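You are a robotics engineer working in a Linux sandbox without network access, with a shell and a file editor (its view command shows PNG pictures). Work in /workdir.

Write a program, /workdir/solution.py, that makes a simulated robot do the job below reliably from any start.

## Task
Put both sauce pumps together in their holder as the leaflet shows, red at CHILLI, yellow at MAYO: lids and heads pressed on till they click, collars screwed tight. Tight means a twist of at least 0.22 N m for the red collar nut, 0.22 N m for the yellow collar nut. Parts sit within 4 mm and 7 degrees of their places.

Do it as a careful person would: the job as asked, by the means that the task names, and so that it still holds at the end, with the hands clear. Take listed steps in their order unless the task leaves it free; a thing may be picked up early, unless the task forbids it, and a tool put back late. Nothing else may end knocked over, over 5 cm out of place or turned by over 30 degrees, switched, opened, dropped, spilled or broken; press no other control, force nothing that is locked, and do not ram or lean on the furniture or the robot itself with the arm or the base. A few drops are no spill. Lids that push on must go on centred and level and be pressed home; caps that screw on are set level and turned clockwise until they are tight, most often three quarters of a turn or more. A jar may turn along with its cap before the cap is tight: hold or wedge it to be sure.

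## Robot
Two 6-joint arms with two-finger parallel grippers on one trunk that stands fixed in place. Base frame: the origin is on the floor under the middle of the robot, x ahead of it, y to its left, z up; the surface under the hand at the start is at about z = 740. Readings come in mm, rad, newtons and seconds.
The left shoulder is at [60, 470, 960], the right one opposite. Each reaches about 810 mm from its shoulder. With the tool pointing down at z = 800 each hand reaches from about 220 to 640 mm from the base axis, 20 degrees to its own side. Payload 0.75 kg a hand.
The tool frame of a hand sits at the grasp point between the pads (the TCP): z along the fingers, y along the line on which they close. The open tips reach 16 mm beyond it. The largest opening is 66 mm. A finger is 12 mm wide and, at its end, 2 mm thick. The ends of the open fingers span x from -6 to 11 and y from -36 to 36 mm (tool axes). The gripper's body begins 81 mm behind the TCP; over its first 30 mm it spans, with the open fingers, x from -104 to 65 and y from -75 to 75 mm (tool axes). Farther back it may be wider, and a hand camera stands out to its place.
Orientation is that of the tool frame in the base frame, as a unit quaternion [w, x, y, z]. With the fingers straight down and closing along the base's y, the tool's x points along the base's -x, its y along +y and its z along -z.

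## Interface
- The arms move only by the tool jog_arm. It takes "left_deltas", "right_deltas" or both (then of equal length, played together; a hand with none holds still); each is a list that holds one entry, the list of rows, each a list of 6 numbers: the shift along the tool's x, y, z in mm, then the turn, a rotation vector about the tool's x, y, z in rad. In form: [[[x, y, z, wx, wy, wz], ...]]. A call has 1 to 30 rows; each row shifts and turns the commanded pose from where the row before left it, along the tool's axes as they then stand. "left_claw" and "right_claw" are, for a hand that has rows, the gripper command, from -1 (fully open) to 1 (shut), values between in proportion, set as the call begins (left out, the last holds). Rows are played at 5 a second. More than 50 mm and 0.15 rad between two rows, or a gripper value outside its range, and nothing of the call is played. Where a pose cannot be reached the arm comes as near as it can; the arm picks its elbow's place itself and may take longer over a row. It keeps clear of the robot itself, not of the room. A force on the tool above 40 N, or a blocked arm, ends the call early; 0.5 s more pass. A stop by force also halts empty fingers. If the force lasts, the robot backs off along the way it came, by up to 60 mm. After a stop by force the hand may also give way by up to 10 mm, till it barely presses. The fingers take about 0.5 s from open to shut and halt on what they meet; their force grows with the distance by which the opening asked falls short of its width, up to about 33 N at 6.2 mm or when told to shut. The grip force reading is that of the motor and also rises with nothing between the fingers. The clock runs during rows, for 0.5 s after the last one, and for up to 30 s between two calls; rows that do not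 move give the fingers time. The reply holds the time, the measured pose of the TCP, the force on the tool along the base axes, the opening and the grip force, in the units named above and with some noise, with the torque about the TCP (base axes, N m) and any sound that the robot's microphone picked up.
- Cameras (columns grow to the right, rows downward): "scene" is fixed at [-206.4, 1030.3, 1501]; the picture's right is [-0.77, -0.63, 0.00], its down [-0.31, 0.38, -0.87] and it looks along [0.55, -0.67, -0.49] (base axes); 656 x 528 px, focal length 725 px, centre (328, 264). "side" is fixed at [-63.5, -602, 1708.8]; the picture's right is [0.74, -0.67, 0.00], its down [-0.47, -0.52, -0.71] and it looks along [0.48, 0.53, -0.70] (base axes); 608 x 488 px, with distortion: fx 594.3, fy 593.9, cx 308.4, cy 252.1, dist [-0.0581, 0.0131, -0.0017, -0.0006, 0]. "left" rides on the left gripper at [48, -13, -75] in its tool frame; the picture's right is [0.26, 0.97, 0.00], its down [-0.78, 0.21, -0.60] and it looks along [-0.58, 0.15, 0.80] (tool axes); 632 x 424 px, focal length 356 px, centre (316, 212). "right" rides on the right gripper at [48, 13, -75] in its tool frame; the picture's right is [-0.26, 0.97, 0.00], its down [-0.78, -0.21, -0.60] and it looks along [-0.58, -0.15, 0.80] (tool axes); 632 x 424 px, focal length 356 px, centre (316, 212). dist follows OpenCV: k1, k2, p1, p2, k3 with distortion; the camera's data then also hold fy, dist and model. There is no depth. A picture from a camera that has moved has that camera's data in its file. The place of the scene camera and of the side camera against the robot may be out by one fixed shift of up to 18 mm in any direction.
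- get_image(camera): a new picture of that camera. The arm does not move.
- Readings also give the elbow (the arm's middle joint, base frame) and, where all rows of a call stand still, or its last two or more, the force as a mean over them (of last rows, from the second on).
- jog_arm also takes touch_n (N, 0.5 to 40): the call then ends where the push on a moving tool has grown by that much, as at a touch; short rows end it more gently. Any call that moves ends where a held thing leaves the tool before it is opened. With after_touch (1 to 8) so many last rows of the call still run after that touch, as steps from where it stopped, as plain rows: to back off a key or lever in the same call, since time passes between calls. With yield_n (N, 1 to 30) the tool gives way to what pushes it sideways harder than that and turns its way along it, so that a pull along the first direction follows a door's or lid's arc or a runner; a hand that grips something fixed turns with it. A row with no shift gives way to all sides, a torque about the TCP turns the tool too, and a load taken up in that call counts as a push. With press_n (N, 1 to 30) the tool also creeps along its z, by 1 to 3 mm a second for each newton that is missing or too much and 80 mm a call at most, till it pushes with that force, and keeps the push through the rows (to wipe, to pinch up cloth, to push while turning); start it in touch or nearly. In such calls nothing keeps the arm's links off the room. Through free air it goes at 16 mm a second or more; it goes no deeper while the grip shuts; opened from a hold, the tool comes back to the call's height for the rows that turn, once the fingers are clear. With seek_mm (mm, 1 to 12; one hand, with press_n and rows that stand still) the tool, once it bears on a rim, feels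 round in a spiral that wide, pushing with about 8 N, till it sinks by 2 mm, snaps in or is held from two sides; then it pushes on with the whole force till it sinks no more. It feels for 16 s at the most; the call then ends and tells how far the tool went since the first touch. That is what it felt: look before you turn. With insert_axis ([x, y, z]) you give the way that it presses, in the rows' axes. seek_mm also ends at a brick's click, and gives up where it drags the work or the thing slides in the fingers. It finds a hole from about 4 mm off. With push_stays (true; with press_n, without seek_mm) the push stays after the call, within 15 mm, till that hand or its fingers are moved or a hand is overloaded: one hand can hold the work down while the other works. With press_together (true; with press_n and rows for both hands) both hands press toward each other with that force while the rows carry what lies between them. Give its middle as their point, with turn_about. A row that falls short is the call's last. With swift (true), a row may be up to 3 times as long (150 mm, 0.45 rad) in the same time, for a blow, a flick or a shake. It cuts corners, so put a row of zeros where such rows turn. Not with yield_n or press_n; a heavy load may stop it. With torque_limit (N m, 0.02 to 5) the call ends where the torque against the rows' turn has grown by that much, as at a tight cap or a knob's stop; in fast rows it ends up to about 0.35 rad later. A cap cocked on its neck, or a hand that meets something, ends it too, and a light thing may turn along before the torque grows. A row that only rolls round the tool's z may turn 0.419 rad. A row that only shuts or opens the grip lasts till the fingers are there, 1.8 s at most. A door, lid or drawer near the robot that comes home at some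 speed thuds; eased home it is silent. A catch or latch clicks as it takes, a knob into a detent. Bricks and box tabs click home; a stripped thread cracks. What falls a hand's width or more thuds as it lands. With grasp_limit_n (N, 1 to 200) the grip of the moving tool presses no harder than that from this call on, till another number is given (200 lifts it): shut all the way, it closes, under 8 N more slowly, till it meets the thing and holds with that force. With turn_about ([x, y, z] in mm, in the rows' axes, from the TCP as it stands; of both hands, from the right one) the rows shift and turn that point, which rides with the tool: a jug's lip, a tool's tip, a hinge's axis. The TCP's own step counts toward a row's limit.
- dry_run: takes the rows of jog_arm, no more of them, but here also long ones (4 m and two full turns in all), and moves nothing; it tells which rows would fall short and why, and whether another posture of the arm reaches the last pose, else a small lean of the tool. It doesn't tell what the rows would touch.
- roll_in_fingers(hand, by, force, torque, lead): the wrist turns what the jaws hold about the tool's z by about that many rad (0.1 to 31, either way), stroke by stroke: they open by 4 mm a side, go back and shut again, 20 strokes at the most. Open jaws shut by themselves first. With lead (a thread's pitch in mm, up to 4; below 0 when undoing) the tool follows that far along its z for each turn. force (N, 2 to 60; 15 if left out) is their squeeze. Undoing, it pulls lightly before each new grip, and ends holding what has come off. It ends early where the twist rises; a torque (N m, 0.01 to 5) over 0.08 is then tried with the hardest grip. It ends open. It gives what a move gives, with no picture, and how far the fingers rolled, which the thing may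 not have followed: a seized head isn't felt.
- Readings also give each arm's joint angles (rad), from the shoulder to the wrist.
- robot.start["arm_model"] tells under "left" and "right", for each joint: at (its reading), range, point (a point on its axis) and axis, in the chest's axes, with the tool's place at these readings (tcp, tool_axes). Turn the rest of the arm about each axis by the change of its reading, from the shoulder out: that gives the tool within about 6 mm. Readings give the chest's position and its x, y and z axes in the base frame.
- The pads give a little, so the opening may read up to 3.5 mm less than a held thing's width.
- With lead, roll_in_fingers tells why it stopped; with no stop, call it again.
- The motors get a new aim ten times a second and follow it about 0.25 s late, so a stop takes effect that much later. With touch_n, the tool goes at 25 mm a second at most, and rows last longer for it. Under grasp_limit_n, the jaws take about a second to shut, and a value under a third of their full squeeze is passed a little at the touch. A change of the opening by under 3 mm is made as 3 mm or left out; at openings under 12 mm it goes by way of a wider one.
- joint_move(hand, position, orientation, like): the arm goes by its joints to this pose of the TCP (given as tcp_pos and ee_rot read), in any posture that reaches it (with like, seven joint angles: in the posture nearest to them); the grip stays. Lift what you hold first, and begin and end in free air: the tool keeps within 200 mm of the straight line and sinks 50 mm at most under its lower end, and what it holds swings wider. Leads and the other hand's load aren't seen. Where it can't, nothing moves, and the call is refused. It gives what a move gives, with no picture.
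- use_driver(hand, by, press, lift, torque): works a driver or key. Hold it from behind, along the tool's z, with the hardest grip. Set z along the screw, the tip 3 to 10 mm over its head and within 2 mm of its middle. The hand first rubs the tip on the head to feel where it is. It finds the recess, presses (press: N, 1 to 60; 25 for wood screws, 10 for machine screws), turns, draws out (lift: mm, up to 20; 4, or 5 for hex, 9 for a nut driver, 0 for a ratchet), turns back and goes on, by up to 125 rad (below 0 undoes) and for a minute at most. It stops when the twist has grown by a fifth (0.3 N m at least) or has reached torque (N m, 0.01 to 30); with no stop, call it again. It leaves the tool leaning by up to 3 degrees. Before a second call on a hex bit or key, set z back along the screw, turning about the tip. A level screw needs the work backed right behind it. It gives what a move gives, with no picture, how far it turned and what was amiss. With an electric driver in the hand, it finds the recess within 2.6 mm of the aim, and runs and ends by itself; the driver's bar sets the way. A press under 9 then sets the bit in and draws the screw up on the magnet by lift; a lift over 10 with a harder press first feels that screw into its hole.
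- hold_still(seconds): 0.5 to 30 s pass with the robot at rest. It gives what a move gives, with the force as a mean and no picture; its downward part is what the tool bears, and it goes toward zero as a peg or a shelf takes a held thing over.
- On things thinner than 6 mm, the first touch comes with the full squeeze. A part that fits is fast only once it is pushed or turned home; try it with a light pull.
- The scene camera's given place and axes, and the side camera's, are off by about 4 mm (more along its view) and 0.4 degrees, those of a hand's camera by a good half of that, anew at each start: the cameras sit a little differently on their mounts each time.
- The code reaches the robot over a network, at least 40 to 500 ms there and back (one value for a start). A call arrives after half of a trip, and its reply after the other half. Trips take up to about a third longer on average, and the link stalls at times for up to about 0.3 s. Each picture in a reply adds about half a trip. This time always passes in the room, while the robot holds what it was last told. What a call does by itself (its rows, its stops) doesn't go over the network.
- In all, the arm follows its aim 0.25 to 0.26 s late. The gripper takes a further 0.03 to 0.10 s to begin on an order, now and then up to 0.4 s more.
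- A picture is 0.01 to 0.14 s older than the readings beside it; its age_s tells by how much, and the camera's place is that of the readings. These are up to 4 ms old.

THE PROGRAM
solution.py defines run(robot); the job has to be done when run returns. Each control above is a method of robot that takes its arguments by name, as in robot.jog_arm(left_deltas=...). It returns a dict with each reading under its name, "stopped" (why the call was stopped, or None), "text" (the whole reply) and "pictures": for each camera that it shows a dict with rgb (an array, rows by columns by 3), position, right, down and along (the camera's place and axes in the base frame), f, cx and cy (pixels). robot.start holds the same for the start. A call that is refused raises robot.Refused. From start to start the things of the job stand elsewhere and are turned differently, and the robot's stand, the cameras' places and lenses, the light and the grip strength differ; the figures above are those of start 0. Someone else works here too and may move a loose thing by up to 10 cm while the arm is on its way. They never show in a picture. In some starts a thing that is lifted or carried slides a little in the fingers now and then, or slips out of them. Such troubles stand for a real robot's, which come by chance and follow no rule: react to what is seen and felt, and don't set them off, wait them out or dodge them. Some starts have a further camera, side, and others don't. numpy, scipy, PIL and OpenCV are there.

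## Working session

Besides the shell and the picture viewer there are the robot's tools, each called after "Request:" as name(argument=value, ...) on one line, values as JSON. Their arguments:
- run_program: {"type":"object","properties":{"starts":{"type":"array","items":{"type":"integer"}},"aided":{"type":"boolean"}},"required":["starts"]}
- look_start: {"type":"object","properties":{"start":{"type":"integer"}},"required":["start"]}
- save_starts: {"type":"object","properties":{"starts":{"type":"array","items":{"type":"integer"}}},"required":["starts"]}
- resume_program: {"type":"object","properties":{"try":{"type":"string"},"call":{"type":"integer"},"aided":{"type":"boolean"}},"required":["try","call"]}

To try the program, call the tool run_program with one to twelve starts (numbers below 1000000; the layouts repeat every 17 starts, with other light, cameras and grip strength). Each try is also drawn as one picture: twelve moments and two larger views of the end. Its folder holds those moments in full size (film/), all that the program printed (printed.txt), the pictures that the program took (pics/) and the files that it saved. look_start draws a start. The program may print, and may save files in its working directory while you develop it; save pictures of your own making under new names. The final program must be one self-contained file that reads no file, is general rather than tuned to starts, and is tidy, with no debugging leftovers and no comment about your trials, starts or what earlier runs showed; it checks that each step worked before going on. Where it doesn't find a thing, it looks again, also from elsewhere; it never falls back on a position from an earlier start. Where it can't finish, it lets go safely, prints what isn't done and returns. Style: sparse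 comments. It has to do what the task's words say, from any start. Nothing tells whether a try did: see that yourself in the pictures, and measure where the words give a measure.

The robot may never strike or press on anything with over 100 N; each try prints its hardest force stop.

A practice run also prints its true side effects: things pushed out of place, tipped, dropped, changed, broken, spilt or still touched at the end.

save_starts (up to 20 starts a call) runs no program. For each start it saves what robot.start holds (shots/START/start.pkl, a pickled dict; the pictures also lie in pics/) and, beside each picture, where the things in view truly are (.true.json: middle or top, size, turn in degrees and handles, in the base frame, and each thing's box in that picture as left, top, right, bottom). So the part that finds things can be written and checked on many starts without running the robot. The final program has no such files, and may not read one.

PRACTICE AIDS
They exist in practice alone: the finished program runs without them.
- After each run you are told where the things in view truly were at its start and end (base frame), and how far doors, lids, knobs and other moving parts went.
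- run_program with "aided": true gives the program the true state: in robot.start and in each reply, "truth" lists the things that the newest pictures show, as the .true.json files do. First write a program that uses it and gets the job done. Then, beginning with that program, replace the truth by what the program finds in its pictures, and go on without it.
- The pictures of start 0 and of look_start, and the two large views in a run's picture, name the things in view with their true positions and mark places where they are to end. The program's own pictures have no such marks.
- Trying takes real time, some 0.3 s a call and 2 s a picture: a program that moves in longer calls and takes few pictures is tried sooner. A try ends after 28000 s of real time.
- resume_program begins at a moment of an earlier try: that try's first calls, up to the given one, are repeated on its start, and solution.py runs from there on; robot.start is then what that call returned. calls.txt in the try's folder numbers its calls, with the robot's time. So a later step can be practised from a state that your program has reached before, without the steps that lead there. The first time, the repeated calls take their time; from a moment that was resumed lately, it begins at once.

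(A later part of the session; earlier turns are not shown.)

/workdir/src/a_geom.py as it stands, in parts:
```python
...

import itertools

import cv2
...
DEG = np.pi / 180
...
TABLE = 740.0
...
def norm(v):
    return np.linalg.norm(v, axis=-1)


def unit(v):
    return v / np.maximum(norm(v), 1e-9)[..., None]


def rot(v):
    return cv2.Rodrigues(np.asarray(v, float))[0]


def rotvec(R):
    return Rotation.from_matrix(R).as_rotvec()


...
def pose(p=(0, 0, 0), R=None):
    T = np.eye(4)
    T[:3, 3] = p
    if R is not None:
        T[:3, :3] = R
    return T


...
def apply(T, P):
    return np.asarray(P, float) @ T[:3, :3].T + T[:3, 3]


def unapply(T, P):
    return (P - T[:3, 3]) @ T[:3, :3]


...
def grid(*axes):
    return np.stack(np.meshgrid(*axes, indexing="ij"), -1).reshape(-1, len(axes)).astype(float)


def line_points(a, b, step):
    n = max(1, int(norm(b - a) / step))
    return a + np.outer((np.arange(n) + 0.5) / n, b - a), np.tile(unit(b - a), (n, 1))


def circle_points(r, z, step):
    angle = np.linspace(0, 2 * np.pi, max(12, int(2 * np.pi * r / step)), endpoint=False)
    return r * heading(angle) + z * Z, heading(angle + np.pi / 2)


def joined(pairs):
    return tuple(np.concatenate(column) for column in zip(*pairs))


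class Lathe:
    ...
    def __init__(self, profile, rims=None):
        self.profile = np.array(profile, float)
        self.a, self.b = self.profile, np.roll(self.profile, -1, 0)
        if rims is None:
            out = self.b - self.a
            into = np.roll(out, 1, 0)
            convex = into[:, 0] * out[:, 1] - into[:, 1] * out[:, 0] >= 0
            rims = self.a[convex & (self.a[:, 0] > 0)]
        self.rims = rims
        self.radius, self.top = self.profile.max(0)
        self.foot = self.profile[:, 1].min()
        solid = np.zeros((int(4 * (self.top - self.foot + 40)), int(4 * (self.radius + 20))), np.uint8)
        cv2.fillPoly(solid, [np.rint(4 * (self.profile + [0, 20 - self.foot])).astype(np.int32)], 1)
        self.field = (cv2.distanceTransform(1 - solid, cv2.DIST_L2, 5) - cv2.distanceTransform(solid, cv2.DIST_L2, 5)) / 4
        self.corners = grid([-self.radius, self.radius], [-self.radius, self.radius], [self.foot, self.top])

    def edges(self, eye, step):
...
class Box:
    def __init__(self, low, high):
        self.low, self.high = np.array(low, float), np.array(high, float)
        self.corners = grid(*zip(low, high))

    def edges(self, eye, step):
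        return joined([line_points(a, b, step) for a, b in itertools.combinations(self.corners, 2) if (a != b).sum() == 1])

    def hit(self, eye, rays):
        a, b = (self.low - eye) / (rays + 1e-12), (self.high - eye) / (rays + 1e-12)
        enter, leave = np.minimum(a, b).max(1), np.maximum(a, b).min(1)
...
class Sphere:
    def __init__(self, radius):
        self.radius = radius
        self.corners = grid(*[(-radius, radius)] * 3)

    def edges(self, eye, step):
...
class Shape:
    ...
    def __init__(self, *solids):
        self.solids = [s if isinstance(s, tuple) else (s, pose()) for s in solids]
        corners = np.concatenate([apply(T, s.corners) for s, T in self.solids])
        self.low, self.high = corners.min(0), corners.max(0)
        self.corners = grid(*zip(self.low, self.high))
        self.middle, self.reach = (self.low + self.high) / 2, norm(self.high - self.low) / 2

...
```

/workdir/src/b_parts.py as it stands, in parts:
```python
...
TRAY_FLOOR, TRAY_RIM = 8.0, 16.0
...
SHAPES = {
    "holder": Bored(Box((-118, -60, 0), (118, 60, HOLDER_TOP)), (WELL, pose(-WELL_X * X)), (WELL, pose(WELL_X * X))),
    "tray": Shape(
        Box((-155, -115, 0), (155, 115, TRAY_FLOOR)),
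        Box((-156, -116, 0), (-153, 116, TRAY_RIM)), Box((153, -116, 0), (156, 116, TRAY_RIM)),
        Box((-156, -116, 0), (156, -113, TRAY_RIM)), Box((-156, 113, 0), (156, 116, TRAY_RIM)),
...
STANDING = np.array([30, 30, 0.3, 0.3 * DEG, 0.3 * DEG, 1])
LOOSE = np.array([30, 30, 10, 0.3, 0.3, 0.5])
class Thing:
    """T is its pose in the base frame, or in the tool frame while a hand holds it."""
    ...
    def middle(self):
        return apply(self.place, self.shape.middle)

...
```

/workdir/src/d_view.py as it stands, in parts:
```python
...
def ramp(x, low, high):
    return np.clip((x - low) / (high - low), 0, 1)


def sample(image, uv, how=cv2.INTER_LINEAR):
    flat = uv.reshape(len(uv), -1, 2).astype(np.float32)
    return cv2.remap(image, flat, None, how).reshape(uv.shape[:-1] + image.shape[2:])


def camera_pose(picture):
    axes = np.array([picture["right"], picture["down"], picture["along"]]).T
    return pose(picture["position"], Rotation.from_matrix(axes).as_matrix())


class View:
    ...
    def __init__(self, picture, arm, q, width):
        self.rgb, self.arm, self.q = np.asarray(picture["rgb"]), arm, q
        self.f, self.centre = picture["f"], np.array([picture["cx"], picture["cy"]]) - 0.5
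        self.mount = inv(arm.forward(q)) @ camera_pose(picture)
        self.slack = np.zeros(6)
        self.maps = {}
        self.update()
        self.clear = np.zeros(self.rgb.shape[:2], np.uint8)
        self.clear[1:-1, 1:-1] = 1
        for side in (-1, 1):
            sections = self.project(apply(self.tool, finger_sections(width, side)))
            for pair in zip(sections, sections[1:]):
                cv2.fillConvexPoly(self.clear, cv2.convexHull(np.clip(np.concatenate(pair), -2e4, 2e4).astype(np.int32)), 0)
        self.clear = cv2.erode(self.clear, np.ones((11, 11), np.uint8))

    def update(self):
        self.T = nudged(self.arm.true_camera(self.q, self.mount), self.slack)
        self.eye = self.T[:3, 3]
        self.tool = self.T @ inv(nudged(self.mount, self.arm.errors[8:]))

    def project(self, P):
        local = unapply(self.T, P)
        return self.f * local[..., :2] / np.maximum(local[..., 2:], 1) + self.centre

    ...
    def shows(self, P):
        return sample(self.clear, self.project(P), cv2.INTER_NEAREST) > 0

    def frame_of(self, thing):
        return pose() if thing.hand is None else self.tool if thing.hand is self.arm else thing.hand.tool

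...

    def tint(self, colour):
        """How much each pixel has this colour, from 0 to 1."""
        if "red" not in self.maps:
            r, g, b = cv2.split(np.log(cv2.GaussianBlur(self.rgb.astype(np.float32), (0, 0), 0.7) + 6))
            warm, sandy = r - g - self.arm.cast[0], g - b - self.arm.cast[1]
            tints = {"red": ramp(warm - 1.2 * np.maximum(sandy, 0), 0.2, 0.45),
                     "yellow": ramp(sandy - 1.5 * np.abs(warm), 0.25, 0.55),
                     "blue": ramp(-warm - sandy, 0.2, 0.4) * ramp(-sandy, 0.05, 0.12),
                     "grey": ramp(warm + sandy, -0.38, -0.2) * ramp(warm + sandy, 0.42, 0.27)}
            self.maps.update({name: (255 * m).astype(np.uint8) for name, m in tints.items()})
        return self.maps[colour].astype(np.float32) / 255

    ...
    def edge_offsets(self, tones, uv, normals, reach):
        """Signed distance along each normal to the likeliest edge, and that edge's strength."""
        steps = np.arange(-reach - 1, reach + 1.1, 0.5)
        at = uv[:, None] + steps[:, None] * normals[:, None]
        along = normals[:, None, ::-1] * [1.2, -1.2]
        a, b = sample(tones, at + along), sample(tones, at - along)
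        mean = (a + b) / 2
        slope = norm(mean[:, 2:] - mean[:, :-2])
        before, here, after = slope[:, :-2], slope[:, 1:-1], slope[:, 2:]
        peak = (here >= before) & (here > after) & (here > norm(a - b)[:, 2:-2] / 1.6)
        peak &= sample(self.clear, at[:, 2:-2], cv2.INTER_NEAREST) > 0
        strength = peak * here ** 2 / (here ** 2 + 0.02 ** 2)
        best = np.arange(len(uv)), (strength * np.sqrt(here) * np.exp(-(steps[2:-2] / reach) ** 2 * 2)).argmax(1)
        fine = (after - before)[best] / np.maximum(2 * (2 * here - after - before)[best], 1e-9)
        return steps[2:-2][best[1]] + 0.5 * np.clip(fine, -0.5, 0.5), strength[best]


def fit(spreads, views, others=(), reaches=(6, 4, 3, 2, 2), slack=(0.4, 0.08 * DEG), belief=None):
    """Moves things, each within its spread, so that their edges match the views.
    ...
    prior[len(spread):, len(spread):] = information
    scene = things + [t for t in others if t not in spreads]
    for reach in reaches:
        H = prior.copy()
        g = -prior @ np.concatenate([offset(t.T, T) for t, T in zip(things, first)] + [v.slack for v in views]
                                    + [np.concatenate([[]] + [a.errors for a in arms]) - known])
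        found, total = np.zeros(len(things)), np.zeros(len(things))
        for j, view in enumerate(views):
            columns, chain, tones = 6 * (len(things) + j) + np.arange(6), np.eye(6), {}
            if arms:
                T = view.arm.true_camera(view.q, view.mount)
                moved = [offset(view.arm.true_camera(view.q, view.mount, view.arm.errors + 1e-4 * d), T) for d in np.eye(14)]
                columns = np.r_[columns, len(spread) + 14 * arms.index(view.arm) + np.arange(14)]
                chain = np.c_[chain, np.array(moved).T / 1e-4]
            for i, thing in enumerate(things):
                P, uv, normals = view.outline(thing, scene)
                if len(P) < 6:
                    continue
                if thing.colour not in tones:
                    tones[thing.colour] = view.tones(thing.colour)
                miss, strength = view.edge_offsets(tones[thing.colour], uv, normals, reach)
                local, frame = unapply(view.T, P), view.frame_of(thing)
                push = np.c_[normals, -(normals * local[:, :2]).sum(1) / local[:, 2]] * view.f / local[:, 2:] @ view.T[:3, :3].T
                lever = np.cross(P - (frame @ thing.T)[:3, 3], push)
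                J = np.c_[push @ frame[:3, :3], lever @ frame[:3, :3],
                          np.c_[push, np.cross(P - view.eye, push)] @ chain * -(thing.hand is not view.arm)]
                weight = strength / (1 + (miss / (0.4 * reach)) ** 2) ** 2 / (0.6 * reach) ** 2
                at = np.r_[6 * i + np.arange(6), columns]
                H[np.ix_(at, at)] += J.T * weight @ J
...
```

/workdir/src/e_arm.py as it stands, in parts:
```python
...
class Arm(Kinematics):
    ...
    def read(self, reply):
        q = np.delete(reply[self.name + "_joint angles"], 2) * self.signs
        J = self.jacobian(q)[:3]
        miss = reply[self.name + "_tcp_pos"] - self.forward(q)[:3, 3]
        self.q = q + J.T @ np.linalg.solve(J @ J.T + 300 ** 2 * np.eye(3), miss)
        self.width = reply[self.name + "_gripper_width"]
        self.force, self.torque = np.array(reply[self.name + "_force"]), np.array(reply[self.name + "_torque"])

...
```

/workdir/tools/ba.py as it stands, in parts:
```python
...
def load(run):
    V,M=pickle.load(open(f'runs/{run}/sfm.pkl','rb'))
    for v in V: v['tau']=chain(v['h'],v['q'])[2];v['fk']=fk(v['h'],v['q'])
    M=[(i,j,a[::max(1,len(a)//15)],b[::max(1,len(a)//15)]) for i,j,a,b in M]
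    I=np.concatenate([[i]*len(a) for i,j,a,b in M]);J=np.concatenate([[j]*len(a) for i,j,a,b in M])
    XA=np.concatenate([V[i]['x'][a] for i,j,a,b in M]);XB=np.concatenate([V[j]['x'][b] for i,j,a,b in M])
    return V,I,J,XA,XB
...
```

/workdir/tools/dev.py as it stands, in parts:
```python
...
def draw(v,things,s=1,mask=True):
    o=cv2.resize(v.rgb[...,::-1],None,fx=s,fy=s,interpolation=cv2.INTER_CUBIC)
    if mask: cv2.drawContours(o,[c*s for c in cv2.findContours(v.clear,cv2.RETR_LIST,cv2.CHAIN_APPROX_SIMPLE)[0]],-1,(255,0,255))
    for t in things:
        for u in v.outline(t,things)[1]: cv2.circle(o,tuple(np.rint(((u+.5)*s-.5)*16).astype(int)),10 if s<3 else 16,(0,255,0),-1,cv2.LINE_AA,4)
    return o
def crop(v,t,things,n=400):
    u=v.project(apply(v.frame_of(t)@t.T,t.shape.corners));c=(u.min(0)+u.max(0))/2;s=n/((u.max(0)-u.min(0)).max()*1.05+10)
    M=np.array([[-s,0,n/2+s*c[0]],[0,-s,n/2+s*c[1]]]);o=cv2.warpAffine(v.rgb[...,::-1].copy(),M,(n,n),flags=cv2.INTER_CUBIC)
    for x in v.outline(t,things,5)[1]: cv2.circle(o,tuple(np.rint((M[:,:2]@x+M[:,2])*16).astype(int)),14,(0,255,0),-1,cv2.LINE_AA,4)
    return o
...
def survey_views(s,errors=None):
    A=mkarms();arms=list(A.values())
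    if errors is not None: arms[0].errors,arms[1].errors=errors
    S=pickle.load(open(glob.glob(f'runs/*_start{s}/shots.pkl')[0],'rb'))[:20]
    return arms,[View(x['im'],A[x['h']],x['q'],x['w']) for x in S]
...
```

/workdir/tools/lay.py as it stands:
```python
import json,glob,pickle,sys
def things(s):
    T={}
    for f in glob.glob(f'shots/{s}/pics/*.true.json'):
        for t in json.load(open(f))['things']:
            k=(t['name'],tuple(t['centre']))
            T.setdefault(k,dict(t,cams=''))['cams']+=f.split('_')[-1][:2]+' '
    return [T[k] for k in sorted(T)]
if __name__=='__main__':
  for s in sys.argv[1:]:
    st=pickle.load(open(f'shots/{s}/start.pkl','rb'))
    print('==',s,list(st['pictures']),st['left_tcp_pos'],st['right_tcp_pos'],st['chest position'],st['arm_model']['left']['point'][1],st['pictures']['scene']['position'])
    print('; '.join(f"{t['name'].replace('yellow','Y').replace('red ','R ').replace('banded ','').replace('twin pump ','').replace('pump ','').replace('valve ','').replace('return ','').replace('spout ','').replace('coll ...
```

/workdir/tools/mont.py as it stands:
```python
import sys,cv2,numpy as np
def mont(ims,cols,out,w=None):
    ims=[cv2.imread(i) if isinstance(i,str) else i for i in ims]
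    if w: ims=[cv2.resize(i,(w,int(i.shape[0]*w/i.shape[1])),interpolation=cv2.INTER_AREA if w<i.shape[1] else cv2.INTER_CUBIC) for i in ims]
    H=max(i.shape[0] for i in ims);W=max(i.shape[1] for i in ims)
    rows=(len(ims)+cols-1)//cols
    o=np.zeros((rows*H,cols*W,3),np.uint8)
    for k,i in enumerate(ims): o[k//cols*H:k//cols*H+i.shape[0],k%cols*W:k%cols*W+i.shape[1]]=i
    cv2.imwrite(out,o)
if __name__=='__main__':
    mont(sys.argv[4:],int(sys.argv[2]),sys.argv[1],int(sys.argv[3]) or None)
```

View /workdir/view/a.png

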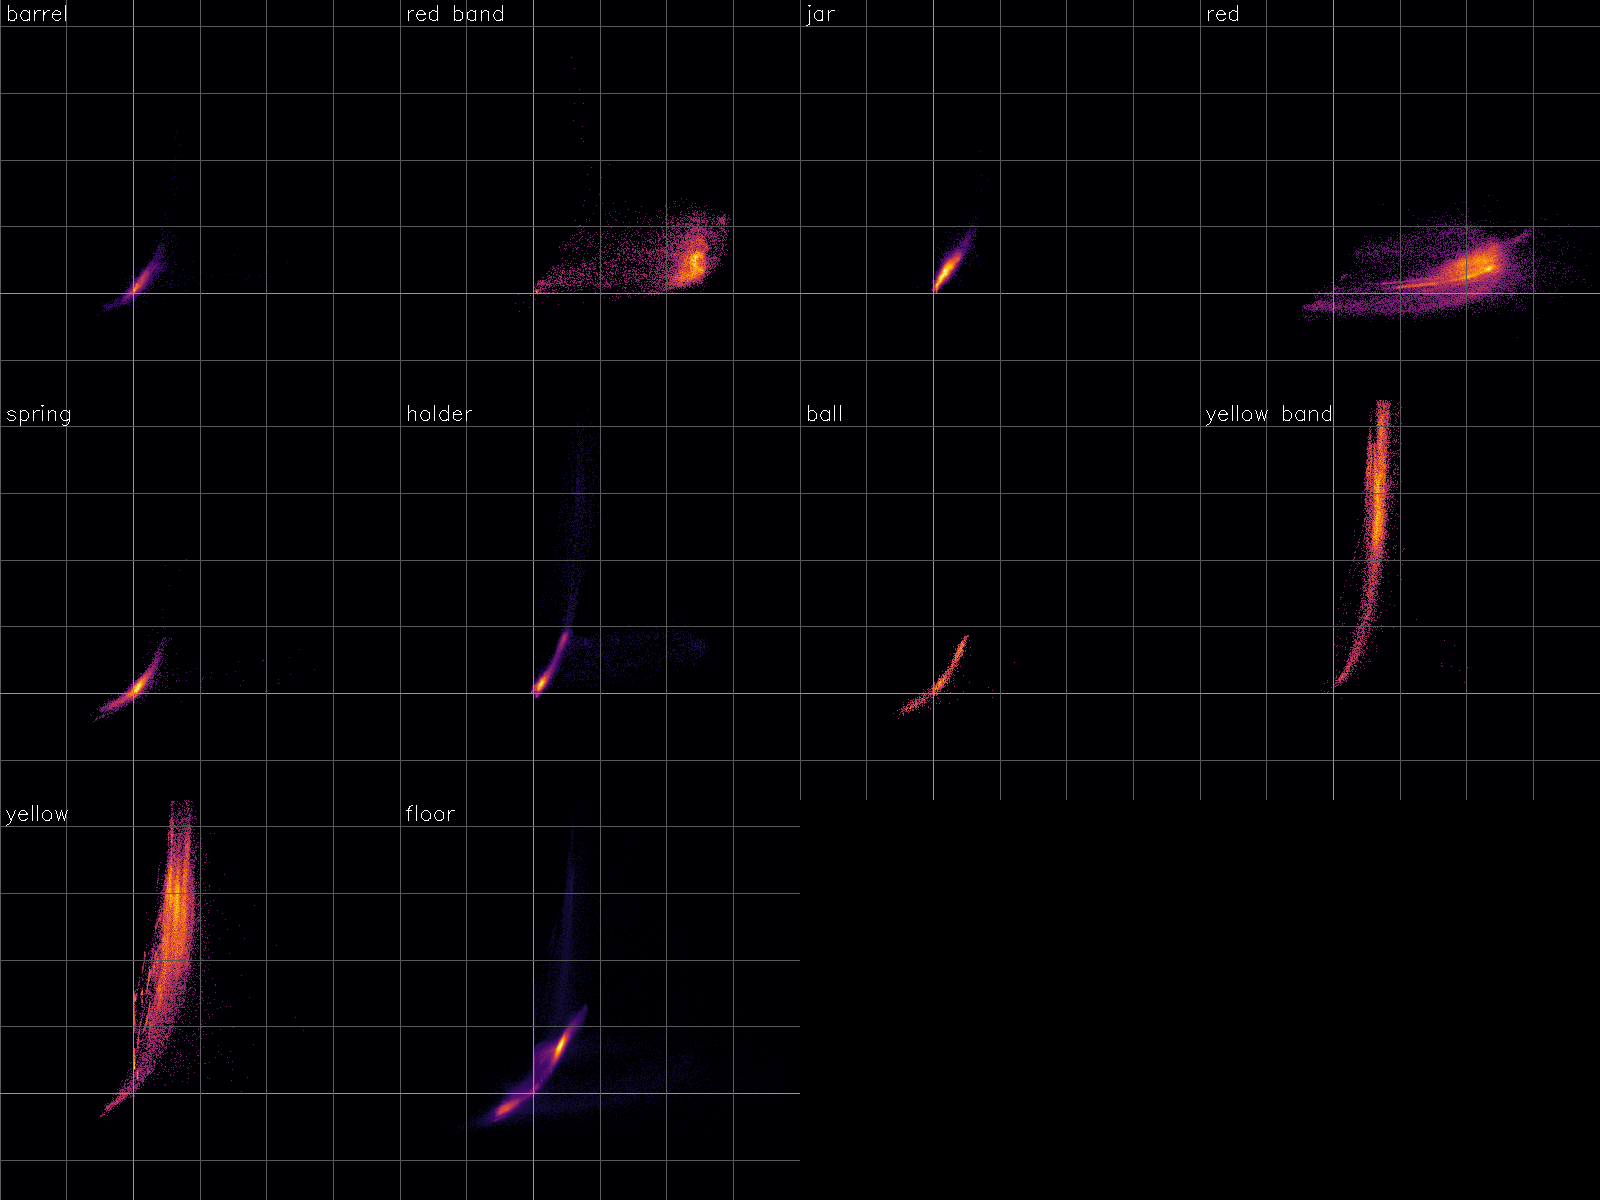

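```bash
cd /workdir && python3 - <<'P'
s=open('src/d_view.py').read()
a=s.index('    def tint(self, colour):');b=s.index('        mean = (a + b) / 2')
s=s[:a]+'''    @functools.cached_property
    def tints(self):
        """For each colour, how much each pixel has of it, from 0 to 255."""
        r, g, b = cv2.split(np.log(cv2.GaussianBlur(self.rgb.astype(np.float32), (0, 0), 0.7) + 6))
        warm, sandy = r - g - self.arm.cast[0], g - b - self.arm.cast[1]
        tints = {"red": ramp(warm - 0.8 * np.maximum(sandy, 0), 0.15, 0.4),
                 "yellow": ramp(sandy - 1.5 * np.abs(warm), 0.25, 0.5),
                 "blue": ramp(-warm - sandy, 0, 0.25) * ramp(warm, -0.5, -0.38),
                 "grey": ramp(warm + sandy, -0.27, -0.07) * ramp(warm + sandy, 0.5, 0.3)}
        return {colour: (255 * tint).astype(np.uint8) for colour, tint in tints.items()}

    @functools.cached_property
    def tones(self):
        r, g, b = cv2.split(np.sqrt(cv2.GaussianBlur(self.rgb.astype(np.float32), (0, 0), 0.7) / 255))
        return (1e4 * cv2.merge([(r + g + b) / 3, r - b, (r + b) / 2 - g])).astype(np.int16)

    def uncovered(self, things):
        """The pixels that none of these things accounts for; a tray's floor and rim count as background."""
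        free = self.clear.copy()
        for thing in things:
            for solid, at in thing.shape.solids:
                T = self.frame_of(thing) @ thing.T @ at
                if not (thing.kind == "tray" and isinstance(solid, Box)):
                    P = apply(T, solid.hull)
                    blank(free, self.project(P[unapply(self.T, P)[:, 2] > 20]))
        return cv2.erode(free, np.ones((5, 5), np.uint8))

    def edge_offsets(self, colour, uv, normals, reach):
        """Signed distance along each normal to the likeliest edge, and that edge's strength."""
        steps = np.arange(-reach - 1, reach + 1.1, 0.5)
        at = uv[:, None] + steps[:, None] * normals[:, None]
        along = normals[:, None, ::-1] * [1.2, -1.2]
        a, b = (np.dstack([sample(self.tones, p) / 1e4, sample(self.tints[colour], p) / 2550]) for p in (at + along, at - along))
'''+s[b:]
s=s.replace('''        self.maps = {}
''','')
s=s.replace('''                cv2.fillConvexPoly(self.clear, cv2.convexHull(np.clip(np.concatenate(pair), -2e4, 2e4).astype(np.int32)), 0)
''','''                blank(self.clear, np.concatenate(pair))
''')
s=s.replace('''def camera_pose(picture):''','''def blank(mask, uv):
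    if len(uv):
        cv2.fillConvexPoly(mask, cv2.convexHull(np.clip(uv, -2e4, 2e4).astype(np.int32)), 0)


def camera_pose(picture):''')
s=s.replace('''            columns, chain, tones = 6 * (len(things) + j) + np.arange(6), np.eye(6), {}''','''            columns, chain = 6 * (len(things) + j) + np.arange(6), np.eye(6)''')
s=s.replace('''                if thing.colour not in tones:
                    tones[thing.colour] = view.tones(thing.colour)
                miss, strength = view.edge_offsets(tones[thing.colour], uv, normals, reach)''','''                miss, strength = view.edge_offsets(thing.colour, uv, normals, reach)''')
s=s.replace('''    flat = uv.reshape(len(uv), -1, 2).astype(np.float32)
    return cv2.remap(image, flat, None, how).reshape(uv.shape[:-1] + image.shape[2:])''','''    count = uv.size // 2
    rows = np.resize(uv.astype(np.float32), (count // 128 + 1, 128, 2))
    return cv2.remap(image, rows, None, how).reshape(-1, *image.shape[2:])[:count].reshape(uv.shape[:-1] + image.shape[2:])''')
open('src/d_view.py','w').write(s)
s=open('src/a_geom.py').read()
s=s.replace("import itertools\n","import functools\nimport itertools\n")
s=s.replace('''        self.corners = grid([-self.radius, self.radius], [-self.radius, self.radius], [self.foot, self.top])
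''','''        self.hull = np.concatenate([circle_points(r, z, 12)[0] for r, z in rims])
''')
s=s.replace('''        self.corners = grid(*zip(low, high))

    def edges(self, eye, step):
        return joined([line_points(a, b, step) for a, b in itertools.combinations(self.corners, 2) if (a != b).sum() == 1])
''','''        self.corners = grid(*zip(low, high))
        self.sides = [(a, b) for a, b in itertools.combinations(self.corners, 2) if (a != b).sum() == 1]
        self.hull = np.r_[self.corners, self.edges(None, 40)[0]]

    def edges(self, eye, step):
        return joined([line_points(a, b, step) for a, b in self.sides])
''')
s=s.replace('''        self.corners = grid(*[(-radius, radius)] * 3)
''','''        self.hull = radius * unit(grid(*[(-1, 0, 1)] * 3))
''')
s=s.replace('''        corners = np.concatenate([apply(T, s.corners) for s, T in self.solids])
        self.low, self.high = corners.min(0), corners.max(0)
        self.corners = grid(*zip(self.low, self.high))
''','''        self.hull = np.concatenate([apply(T, s.hull) for s, T in self.solids])
        self.low, self.high = self.hull.min(0), self.hull.max(0)
''')
open('src/a_geom.py','w').write(s)
s=open('tools/dev.py').read()
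s=s.replace("t.shape.corners","t.shape.hull")
open('tools/dev.py','w').write(s)
P
cat > src/f_find.py <<'P'


# ---------------------------------------------------------------- finding things

WOOD = np.array([0.2, 0.35])
SPOTS = grid(np.arange(230, 820, 4), np.arange(-640, 640, 4), [TABLE])
COLOURED_HEIGHTS = {"tray": (6, 8), "leaflet": (0, 25), "holder": (53, 55), "jar": (58, 95)}
LYING_TILTS = {"barrel": (80, 88, 100), "spring": (90,), "plunger": (94,)}


def balance_colours(arm, views):
    table = grid(np.arange(260, 400, 10), np.arange(-450, 450, 10), [TABLE])
    shades = np.log(np.concatenate([sample(v.rgb, v.project(table))[v.shows(table)] for v in views if v.arm is arm]) + 6.0)
    shades = shades[shades[:, 0] <= max(np.log(245), np.quantile(shades[:, 0], 0.1))]
    arm.cast = np.median(shades[:, :2] - shades[:, 1:], 0) - WOOD


def floor_height(P, things):
    height = np.full(P.shape[:-1], TABLE)
    for tray in (t for t in things if t.kind == "tray"):
        height[(np.abs(unapply(tray.T, P)[..., :2]) < tray.shape.high[:2]).all(-1)] = TABLE + TRAY_FLOOR
    return height


@functools.cache
def probes(kind):
    """Points in the coloured part of a thing, and points just outside it."""
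    shape = SHAPES[kind]
    margin = 4 + 0.05 * shape.reach
    low, high = shape.low - 2 * margin, shape.high + 2 * margin
    low[2], high[2] = COLOURED_HEIGHTS.get(kind, (low[2], high[2]))
    P = np.random.default_rng(0).uniform(low, high, (20000, 3))
    distance = shape.distance(P)
    return P[distance < 0][:60], P[np.abs(distance - 1.5 * margin) < 0.5 * margin][:60]


def rests(kind):
    """The ways a thing may rest on a floor: each a height of its middle, its turns and how loosely it keeps to them."""
    shape = SHAPES[kind]
    yaws = {"tray": range(-12, 13, 4), "leaflet": range(-12, 13, 2), "holder": range(0, 180, 6), "head": range(0, 360, 15)}
    yield shape.middle[2], [rot(yaw * DEG * Z) for yaw in yaws.get(kind, [0])], STANDING
    if kind == "ball":
        yield shape.middle[2] + 9, [np.eye(3)], STANDING
    for tilt in LYING_TILTS.get(kind, ()):
        yield 0.9 * shape.high[0], [rot(yaw * DEG * Z) @ rot(tilt * DEG * Y) for yaw in range(0, 360, 12)], LOOSE


class Search:
    """Looks for one more thing in the pixels that the known things leave unexplained."""

    def __init__(self, views, known, kind, colour):
        self.views, self.known, self.kind, self.colour = views, known, kind, colour
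        self.evidence = [cv2.merge([v.tints[colour] * free, free]) for v in views for free in [v.uncovered(known)]]

    def filled(self, P):
        """How far the views agree that the colour is at each point."""
        cells = np.rint(P.reshape(-1, 3) / 2)
        _, first, back = np.unique(cells @ [1, 1e4, 1e8], return_index=True, return_inverse=True)
        P, votes = 2 * cells[first], np.zeros((len(first), 2))
        for view, evidence in zip(self.views, self.evidence):
            votes += sample(evidence, view.project(P), cv2.INTER_NEAREST) * (350 / np.maximum(norm(P - view.eye), 300))[:, None] ** 2
        return ((votes[:, 0] / 255 + 0.25) / (votes[:, 1] + 0.5))[back]

    def guesses(self, count):
        shape, (inside, outside), found = SHAPES[self.kind], probes(self.kind), []
        core = inside.mean(0)
        pitch = 4 * max(1, round(shape.reach / 70))
        spots = SPOTS[((SPOTS[:, :2] - SPOTS[0, :2]) % pitch == 0).all(1)]
        spots[:, 2] = floor_height(spots, self.known)
        for height, turns, spread in rests(self.kind):
            centres = spots + (height + (turns[0] @ (core - shape.middle))[2]) * Z
            likely = self.filled(centres[:, None] + (inside[:8] - core if self.kind in ("tray", "jar") else 0 * inside[:1]))
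            likely = likely.reshape(len(centres), -1).mean(1)
            centres = centres[np.argsort(-likely)[:min((likely > 0.45).sum(), 1200)]]
            P = centres[:, None, None] + (np.r_[inside, outside] - core) @ np.swapaxes(turns, 1, 2)
            filled = self.filled(P).reshape(P.shape[:-1]) ** 2
            scores = filled[..., :len(inside)].mean(-1) - 0.7 * filled[..., len(inside):].mean(-1)
            found += [(s.max(), c, turns[s.argmax()], spread) for s, c in zip(scores, centres)]
        chosen = []
        for score, centre, R, spread in sorted(found, key=lambda f: -f[0]):
            T = pose(centre - R @ core, R)
            if all(norm(apply(T, inside * [0, 0, 1]) - apply(U, inside * [0, 0, 1])).max() > 12 for _, U, _ in chosen):
                chosen.append((score, T, spread))
                if len(chosen) == count:
                    break
        return chosen
P
cat > tools/det.py <<'P'
import sys; sys.path.insert(0,'tools')
from dev import *
ORDER=[('tray','blue')]*2+[('leaflet','grey'),('holder','grey')]+[(k,c) for k in('jar','lid','nut','head','plunger') for c in('red','yellow')]+[(k,'grey') for k in('barrel','spring','ball') for _ in '12']
for s in map(int,sys.argv[1:]):
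    sv=pickle.load(open(f'runs/sv{s}.pkl','rb'));arms,V=survey_views(s,sv['sift'])
    for a in arms: balance_colours(a,V)
    K=[];TR=lay_things(s%17);t0=time.time();print('==',s)
    for k,c in ORDER:
        t1=time.time();G=Search(V,K,k,c).guesses(4);t2=time.time();res=[]
        for sc,T,sp in G:
            t=Thing(k,c,T);vs=sorted(V,key=lambda v:-v.shows(apply(T,t.shape.hull)).mean()/norm(v.eye-t.middle))[:7]
            f,n=fit({t:sp},vs,K,reaches=(10,7,5,3,2),slack=(1,0.1*DEG))[t]
            for v in vs: v.slack=np.zeros(6);v.update()
            e=min([norm(t.middle-x['centre']) for x in TR if x['name'].endswith(k) and (c=='grey' or x['name'].startswith(c))]+[999])
            res.append((sc*f,t,f'{sc:.2f}/{f:.2f}/{e:.0f}'))
        K.append(max(res,key=lambda r:r[0])[1]);print(f'{str(K[-1]):15}',K[-1].middle.round(),' '.join(r[2] for r in res),f'{t2-t1:.1f} {time.time()-t2:.1f}')
    mont([draw(V[i],K,1,0)[::-1,::-1] for i in (1,3,5,9,12,19)],3,f'view/d{s}.png')
P
python3 tools/det.py 106
```

```text
== 106
tray            [454. 419. 764.] 0.51/0.13/999 0.48/0.16/999 0.48/0.29/999 0.48/0.14/999 1.0 1.1
tray            [464. 411. 772.] 0.52/0.20/999 0.51/0.13/999 0.50/0.17/999 0.50/0.14/999 0.4 1.0
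leaflet         [669.  62. 874.] 0.52/0.34/999 0.51/0.31/999 0.49/0.40/999 0.49/0.28/999 1.5 0.3
holder          [502. 102. 767.] 0.64/0.79/3 0.55/0.47/9 0.46/0.24/20 0.45/0.32/51 1.4 0.6
red jar         [708. 106. 795.] 0.13/0.17/250 0.12/0.17/262 0.11/0.32/368 0.10/0.15/504 0.8 0.3
yellow jar      [708. 107. 795.] 0.12/0.16/439 0.10/0.17/157 0.10/0.33/329 0.10/0.17/408 0.8 0.3
red lid         [ 672. -327.  754.] 0.53/0.36/14 0.47/0.22/24 0.44/0.23/32 0.43/0.39/11 0.3 0.3
yellow lid      [668. 365. 754.] 0.38/0.41/12 0.36/0.34/14 0.33/0.18/619 0.31/0.12/633 0.3 0.4
red nut         [458. 283. 752.] 0.27/0.14/190 0.27/0.25/200 0.26/0.22/10 0.25/0.19/222 0.3 0.4
yellow nut      [ 361. -196.  751.] 0.62/0.75/5 0.35/0.50/6 0.34/0.16/4 0.32/0.14/19 0.3 0.3
red head        [474. 474. 761.] 0.51/0.15/187 0.47/0.10/733 0.42/0.13/181 0.40/0.13/200 2.2 0.4
yellow head     [ 454. -301.  754.] 0.51/0.35/999 0.46/0.17/999 0.42/0.35/999 0.39/0.16/999 2.6 0.4
red plunger     [ 600. -450.  749.] 0.71/0.68/7 0.58/0.42/7 0.47/0.42/17 0.45/0.41/15 3.0 0.2
yellow plunger  [520. 379. 786.] 0.53/0.88/3 0.37/0.16/549 0.37/0.16/535 0.36/0.26/542 2.5 0.3
barrel          [551. 466. 765.] 0.54/0.81/4 0.51/0.46/5 0.50/0.27/24 0.47/0.41/12 8.9 0.5
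barrel          [ 563. -179.  762.] 0.51/0.46/5 0.45/0.49/11 0.43/0.25/217 0.43/0.29/9 11.5 0.4
spring          [592. 498. 772.] 0.68/0.54/10 0.59/0.76/4 0.53/0.62/31 0.53/0.30/21 2.2 0.3
spring          [ 594. -318.  764.] 0.68/0.54/10 0.58/0.62/31 0.51/0.35/219 0.51/0.22/125 2.2 0.3
ball            [565. 348. 764.] 0.65/0.62/141 0.62/0.44/101 0.59/0.55/204 0.55/0.27/206 0.4 0.3
ball            [ 571. -344.  756.] 0.62/0.44/101 0.59/0.55/204 0.55/0.27/206 0.48/0.26/171 0.4 0.3
```

```bash
cd /workdir && python3 - <<'P'
import sys; sys.path.insert(0,'tools')
from dev import *
out=[]
for s in (106,115,102):
    sv=pickle.load(open(f'runs/sv{s}.pkl','rb'));arms,V=survey_views(s,sv['sift'])
    for a in arms: balance_colours(a,V)
    for i in (2,6,17):
        t=V[i].tints;out.append(np.clip(sum(t[c][...,None]*np.array(k) for c,k in dict(red=(0,0,1),yellow=(0,1,1),blue=(1,.3,0),grey=(.8,.8,.8)).items())*V[i].clear[...,None],0,255).astype(np.uint8)[::-1,::-1])
mont(out,3,'view/a.png',500)
P
```

```text
(no output)
```

View /workdir/view/a.png

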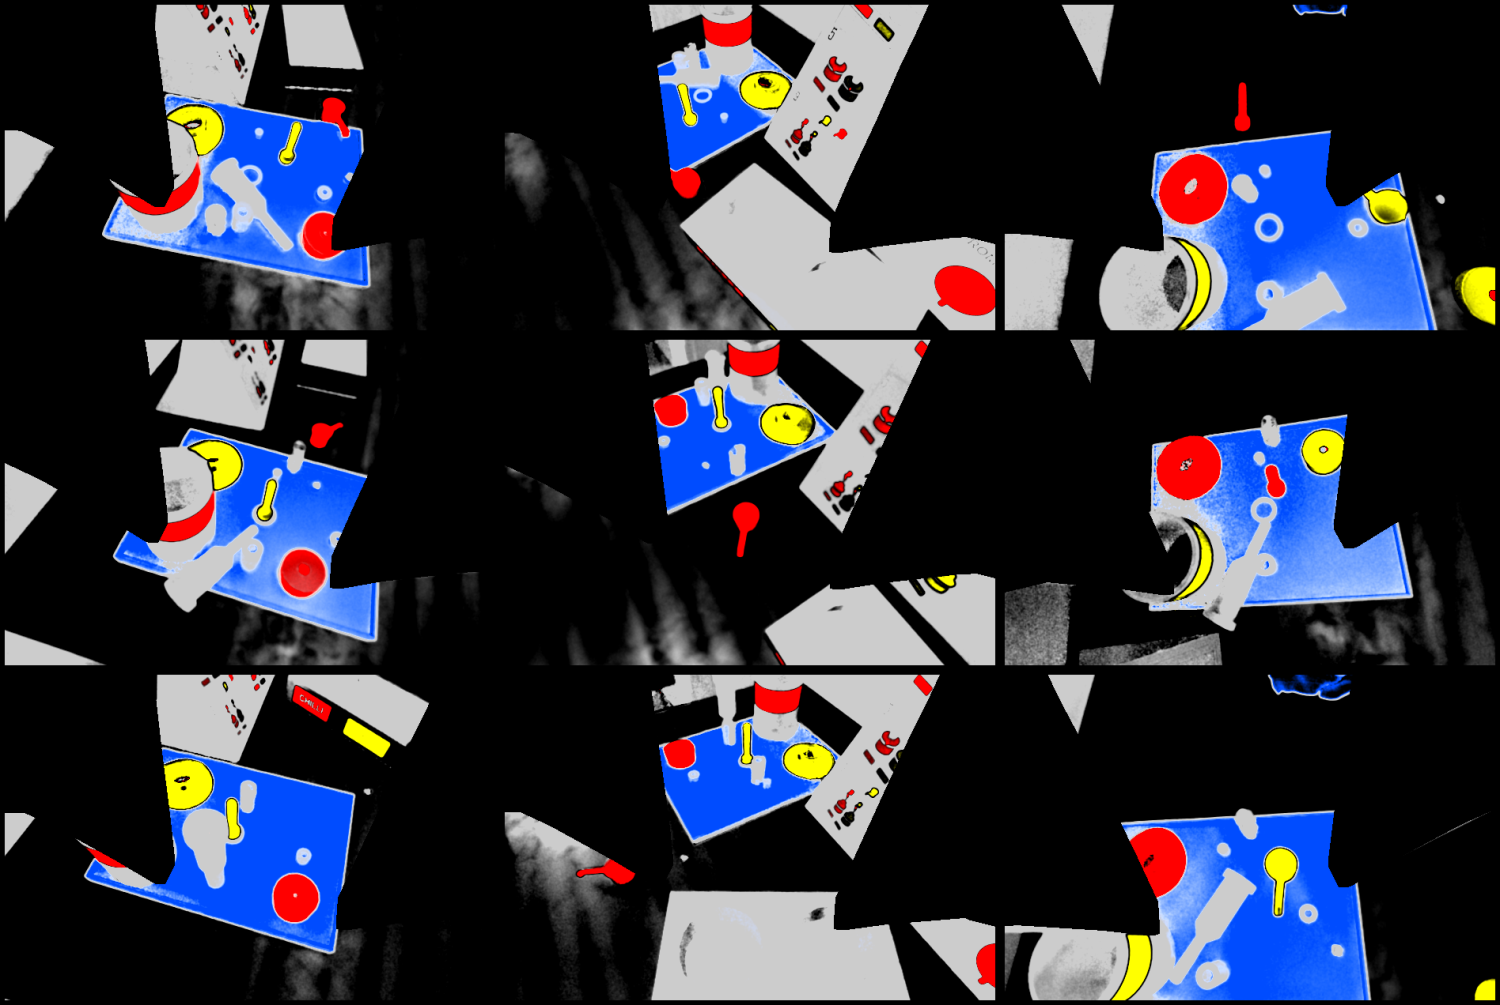

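```bash
cd /workdir && python3 - <<'P'
s=open('src/f_find.py').read()
a=s.index('    def filled(self, P):')
s=s[:a]+'''    def filled(self, P):
        """How far the views agree that the colour is at each point."""
        cells = np.rint(P.reshape(-1, 3) / 2)
        _, first, back = np.unique(cells @ [1, 1e4, 1e8], return_index=True, return_inverse=True)
        cells, votes = 2 * cells[first], np.zeros((len(first), 2))
        for view, evidence in zip(self.views, self.evidence):
            weight = (350 / np.maximum(norm(cells - view.eye), 300)) ** 2
            votes += sample(evidence, view.project(cells), cv2.INTER_NEAREST) * weight[:, None]
        share = ((votes[:, 0] / 255 + 0.1) / (votes[:, 1] + 0.4))[back].reshape(P.shape[:-1])
        return ramp(share, 0.1, 0.5) if self.kind == "tray" else share ** 2

    def scores(self, centres, turns, count):
        inside, outside = probes(self.kind)
        P = (np.r_[inside[:count], outside[:count]] - inside.mean(0)) @ np.swapaxes(turns, -1, -2)
        filled = self.filled(centres[..., None, :] + P)
        return filled[..., :count].mean(-1) - 0.8 * filled[..., count:].mean(-1)

    def guesses(self, count):
        shape, inside, found = SHAPES[self.kind], probes(self.kind)[0], []
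        core = inside.mean(0)
        pitch = 8 if shape.reach > 100 else 6 if shape.reach > 60 else 4
        spots = grid(np.arange(230, 820, pitch), np.arange(-640, 640, pitch), [TABLE])
        spots[:, 2] = floor_height(spots, self.known) if shape.reach < 100 else TABLE
        for height, turns, spread in rests(self.kind):
            centres = spots + (height + (turns[0] @ (core - shape.middle))[2]) * Z
            likely = self.filled(centres[:, None] + (inside[:6] - core if len(turns) < 8 and pitch > 4 else 0)).mean(1)
            centres = centres[np.argsort(-likely)[:np.clip((likely > 0.3).sum(), 1, 12 * int(shape.reach))]]
            rough = self.scores(centres[:, None], turns, 14)
            i, j = np.unravel_index(np.argsort(-rough, None)[:500], rough.shape)
            found += zip(self.scores(centres[i], turns[j], 60), centres[i], turns[j], itertools.repeat(spread))
        chosen, spine = [], np.outer([shape.low[2], shape.high[2]], Z) if self.kind != "head" else inside
        for score, centre, R, spread in sorted(found, key=lambda f: -f[0]):
            T = pose(centre - R @ core, R)
            if all(norm(apply(T, spine) - apply(U, spine)).max() > 12 for _, U, _ in chosen):
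                chosen.append((score, T, spread))
                if len(chosen) == count:
                    break
        return chosen
'''
s=s.replace("SPOTS = grid(np.arange(230, 820, 4), np.arange(-640, 640, 4), [TABLE])\n","")
s=s.replace("margin = 4 + 0.05 * shape.reach","margin = min(3 + 0.15 * shape.reach, 14)")
s=s.replace("""    distance = shape.distance(P)
    return P[distance < 0][:60], P[np.abs(distance - 1.5 * margin) < 0.5 * margin][:60]""","""    distance = shape.distance(P)
    around = (np.abs(distance - 1.3 * margin) < 0.7 * margin) & (shape.distance(P * [0.9, 0.9, 1]) <= distance)
    return P[distance < 0][:60], P[around][:60]""")
s=s.replace("yield shape.middle[2], [rot(yaw * DEG * Z) for yaw in yaws.get(kind, [0])], STANDING","yield shape.middle[2], yaws(turns.get(kind, [0])), STANDING")
s=s.replace('    yaws = {"tray"','    turns = {"tray"')
s=s.replace("[np.eye(3)], STANDING","yaws([0]), STANDING")
s=s.replace("[rot(yaw * DEG * Z) @ rot(tilt * DEG * Y) for yaw in range(0, 360, 12)]","yaws(range(0, 360, 12)) @ rot(tilt * DEG * Y)")
open('src/f_find.py','w').write(s)
s=open('src/a_geom.py').read()
s=s.replace('''def rotvec(R):''','''def yaws(degrees):
    return np.array([rot(angle * DEG * Z) for angle in degrees])


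def rotvec(R):''')
s=s.replace("    return np.linalg.norm(v, axis=-1)","    return np.sqrt(np.einsum(\"...i,...i\", v, v))")
open('src/a_geom.py','w').write(s)
P
python3 tools/det.py 106 > /tmp/a.txt & python3 tools/det.py 112 > /tmp/b.txt; wait; cat /tmp/a.txt /tmp/b.txt
```

```text
== 106
tray            [494. 418. 764.] 0.75/0.14/999 0.74/0.15/999 0.72/0.18/999 0.70/0.20/999 1.1 1.1
tray            [469. 411. 764.] 0.75/0.14/999 0.74/0.15/999 0.70/0.16/999 0.70/0.13/999 0.7 1.0
leaflet         [667.  93. 874.] 0.46/0.44/999 0.45/0.37/999 0.44/0.41/999 0.44/0.44/999 1.1 0.4
holder          [502. 102. 767.] 0.73/0.78/3 0.62/0.35/10 0.60/0.31/8 0.58/0.34/12 0.6 0.6
red jar         [ 617. -362.  795.] 0.13/0.12/834 0.11/0.10/829 0.09/0.11/57 0.05/0.13/49 0.2 0.5
yellow jar      [ 664. -217.  795.] 0.26/0.35/9 0.15/0.23/10 0.15/0.16/23 0.14/0.13/536 0.2 0.4
red lid         [ 673. -327.  754.] 0.53/0.22/31 0.49/0.38/15 0.43/0.25/27 0.40/0.20/34 0.2 0.4
yellow lid      [669. 365. 754.] 0.45/0.40/12 0.39/0.39/10 0.35/0.12/634 0.34/0.24/27 0.2 0.5
red nut         [459. 489. 760.] 0.34/0.22/9 0.31/0.23/213 0.31/0.23/202 0.28/0.22/202 0.1 0.6
yellow nut      [ 361. -196.  751.] 0.69/0.75/5 0.45/0.45/7 0.45/0.17/7 0.42/0.15/13 0.2 0.3
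red head        [449. 290. 753.] 0.72/0.49/4 0.70/0.46/10 0.69/0.48/38 0.67/0.44/19 0.3 0.7
yellow head     [ 454. -301.  754.] 0.54/0.26/999 0.54/0.34/999 0.53/0.21/999 0.52/0.28/999 0.2 0.4
red plunger     [ 600. -450.  748.] 0.69/0.73/7 0.59/0.50/13 0.56/0.72/7 0.52/0.44/7 0.4 0.4
yellow plunger  [520. 378. 786.] 0.59/0.77/3 0.35/0.29/8 0.26/0.21/34 0.21/0.24/113 0.3 0.6
barrel          [552. 467. 763.] 0.61/0.57/6 0.61/0.52/6 0.60/0.67/4 0.59/0.44/9 3.2 0.4
barrel          [ 564. -179.  762.] 0.61/0.57/6 0.59/0.44/9 0.58/0.29/10 0.57/0.41/7 3.0 0.5
spring          [593. 497. 772.] 0.53/0.73/3 0.51/0.61/30 0.49/0.32/21 0.46/0.34/20 0.5 0.4
spring          [564. 488. 772.] 0.60/0.61/30 0.45/0.25/40 0.45/0.25/42 0.43/0.42/10 0.4 0.4
ball            [565. 349. 764.] 0.64/0.62/141 0.60/0.44/101 0.56/0.38/218 0.50/0.29/226 0.2 0.3
ball            [ 470. -265.  756.] 0.60/0.44/101 0.56/0.38/218 0.50/0.29/226 0.47/0.29/287 0.2 0.4
== 112
tray            [ 566. -332.  764.] 0.82/0.19/999 0.81/0.17/999 0.80/0.19/999 0.78/0.18/999 1.1 1.1
tray            [ 550. -327.  764.] 0.80/0.19/999 0.79/0.26/999 0.79/0.19/999 0.74/0.13/999 0.6 1.1
leaflet         [704.  36. 874.] 0.47/0.52/999 0.46/0.42/999 0.46/0.45/999 0.44/0.40/999 1.1 0.4
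holder          [470.  56. 767.] 0.76/0.83/4 0.63/0.37/11 0.58/0.43/21 0.58/0.39/15 0.6 0.5
red jar         [659. 406. 795.] 0.14/0.13/55 0.10/0.14/65 0.10/0.11/831 0.10/0.13/845 0.2 0.6
yellow jar      [ 677. -276.  803.] 0.16/0.11/52 0.15/0.13/41 0.14/0.09/68 0.13/0.15/68 0.2 0.6
red lid         [ 735. -403.  754.] 0.65/0.41/10 0.56/0.38/10 0.56/0.22/18 0.53/0.25/20 0.3 0.5
yellow lid      [713. 312. 754.] 0.49/0.48/9 0.47/0.47/10 0.40/0.25/19 0.38/0.40/11 0.3 0.4
red nut         [516. 436. 752.] 0.67/0.49/8 0.49/0.15/14 0.48/0.34/15 0.40/0.16/11 0.2 0.3
yellow nut      [ 344. -301.  752.] 0.69/0.86/4 0.45/0.39/4 0.43/0.25/13 0.43/0.14/15 0.1 0.4
red head        [380. 260. 753.] 0.71/0.68/2 0.70/0.44/15 0.70/0.43/39 0.68/0.46/38 0.3 0.4
yellow head     [ 535. -359.  761.] 0.65/0.65/999 0.64/0.45/999 0.63/0.46/999 0.63/0.50/999 0.2 0.5
red plunger     [ 645. -425.  786.] 0.72/0.82/4 0.33/0.13/853 0.33/0.08/850 0.32/0.17/848 0.3 0.3
yellow plunger  [599. 307. 778.] 0.64/0.60/8 0.20/0.37/14 0.19/0.19/597 0.17/0.13/38 0.2 0.4
barrel          [ 538. -194.  757.] 0.71/0.85/5 0.70/0.86/2 0.64/0.47/3 0.63/0.37/14 3.1 0.4
barrel          [564. 394. 763.] 0.70/0.86/2 0.64/0.47/3 0.63/0.33/4 0.62/0.33/6 3.2 0.4
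spring          [ 604. -427.  772.] 0.64/0.76/4 0.62/0.50/8 0.53/0.75/168 0.47/0.37/14 0.4 0.4
spring          [ 619. -259.  772.] 0.62/0.50/8 0.55/0.80/167 0.45/0.20/162 0.45/0.32/247 0.5 0.4
ball            [ 615. -398.  755.] 0.56/0.46/25 0.50/0.50/124 0.49/0.42/131 0.49/0.37/231 0.2 0.3
ball            [517. 375. 756.] 0.50/0.50/124 0.49/0.42/131 0.49/0.37/231 0.49/0.60/148 0.2 0.3
```

```bash
cd /workdir && python3 - <<'P'
import sys; sys.path.insert(0,'tools')
from dev import *
s=112
sv=pickle.load(open(f'runs/sv{s}.pkl','rb'));arms,V=survey_views(s,sv['true'])
t=Thing('leaflet','grey',pose((650,20,740)))
print(fit({t:LOOSE},V,[],reaches=(20,14,10,7,5,3,2)),t.T[:3,3],rotvec(t.T[:3,:3])/DEG)
for v in V: v.rgb=(255*(v.rgb/255)**.5).astype(np.uint8)
mont([draw(V[i],[t],1,0)[::-1,::-1] for i in (2,3,13,5)],2,'view/a.png')
P
```

```text
{<dev.Thing object at 0x7f059e4a4440>: (np.float64(0.7927857444244701), np.float64(953.0))} [639.58  21.85 743.53] [ 0.27  5.09 -0.33]
```

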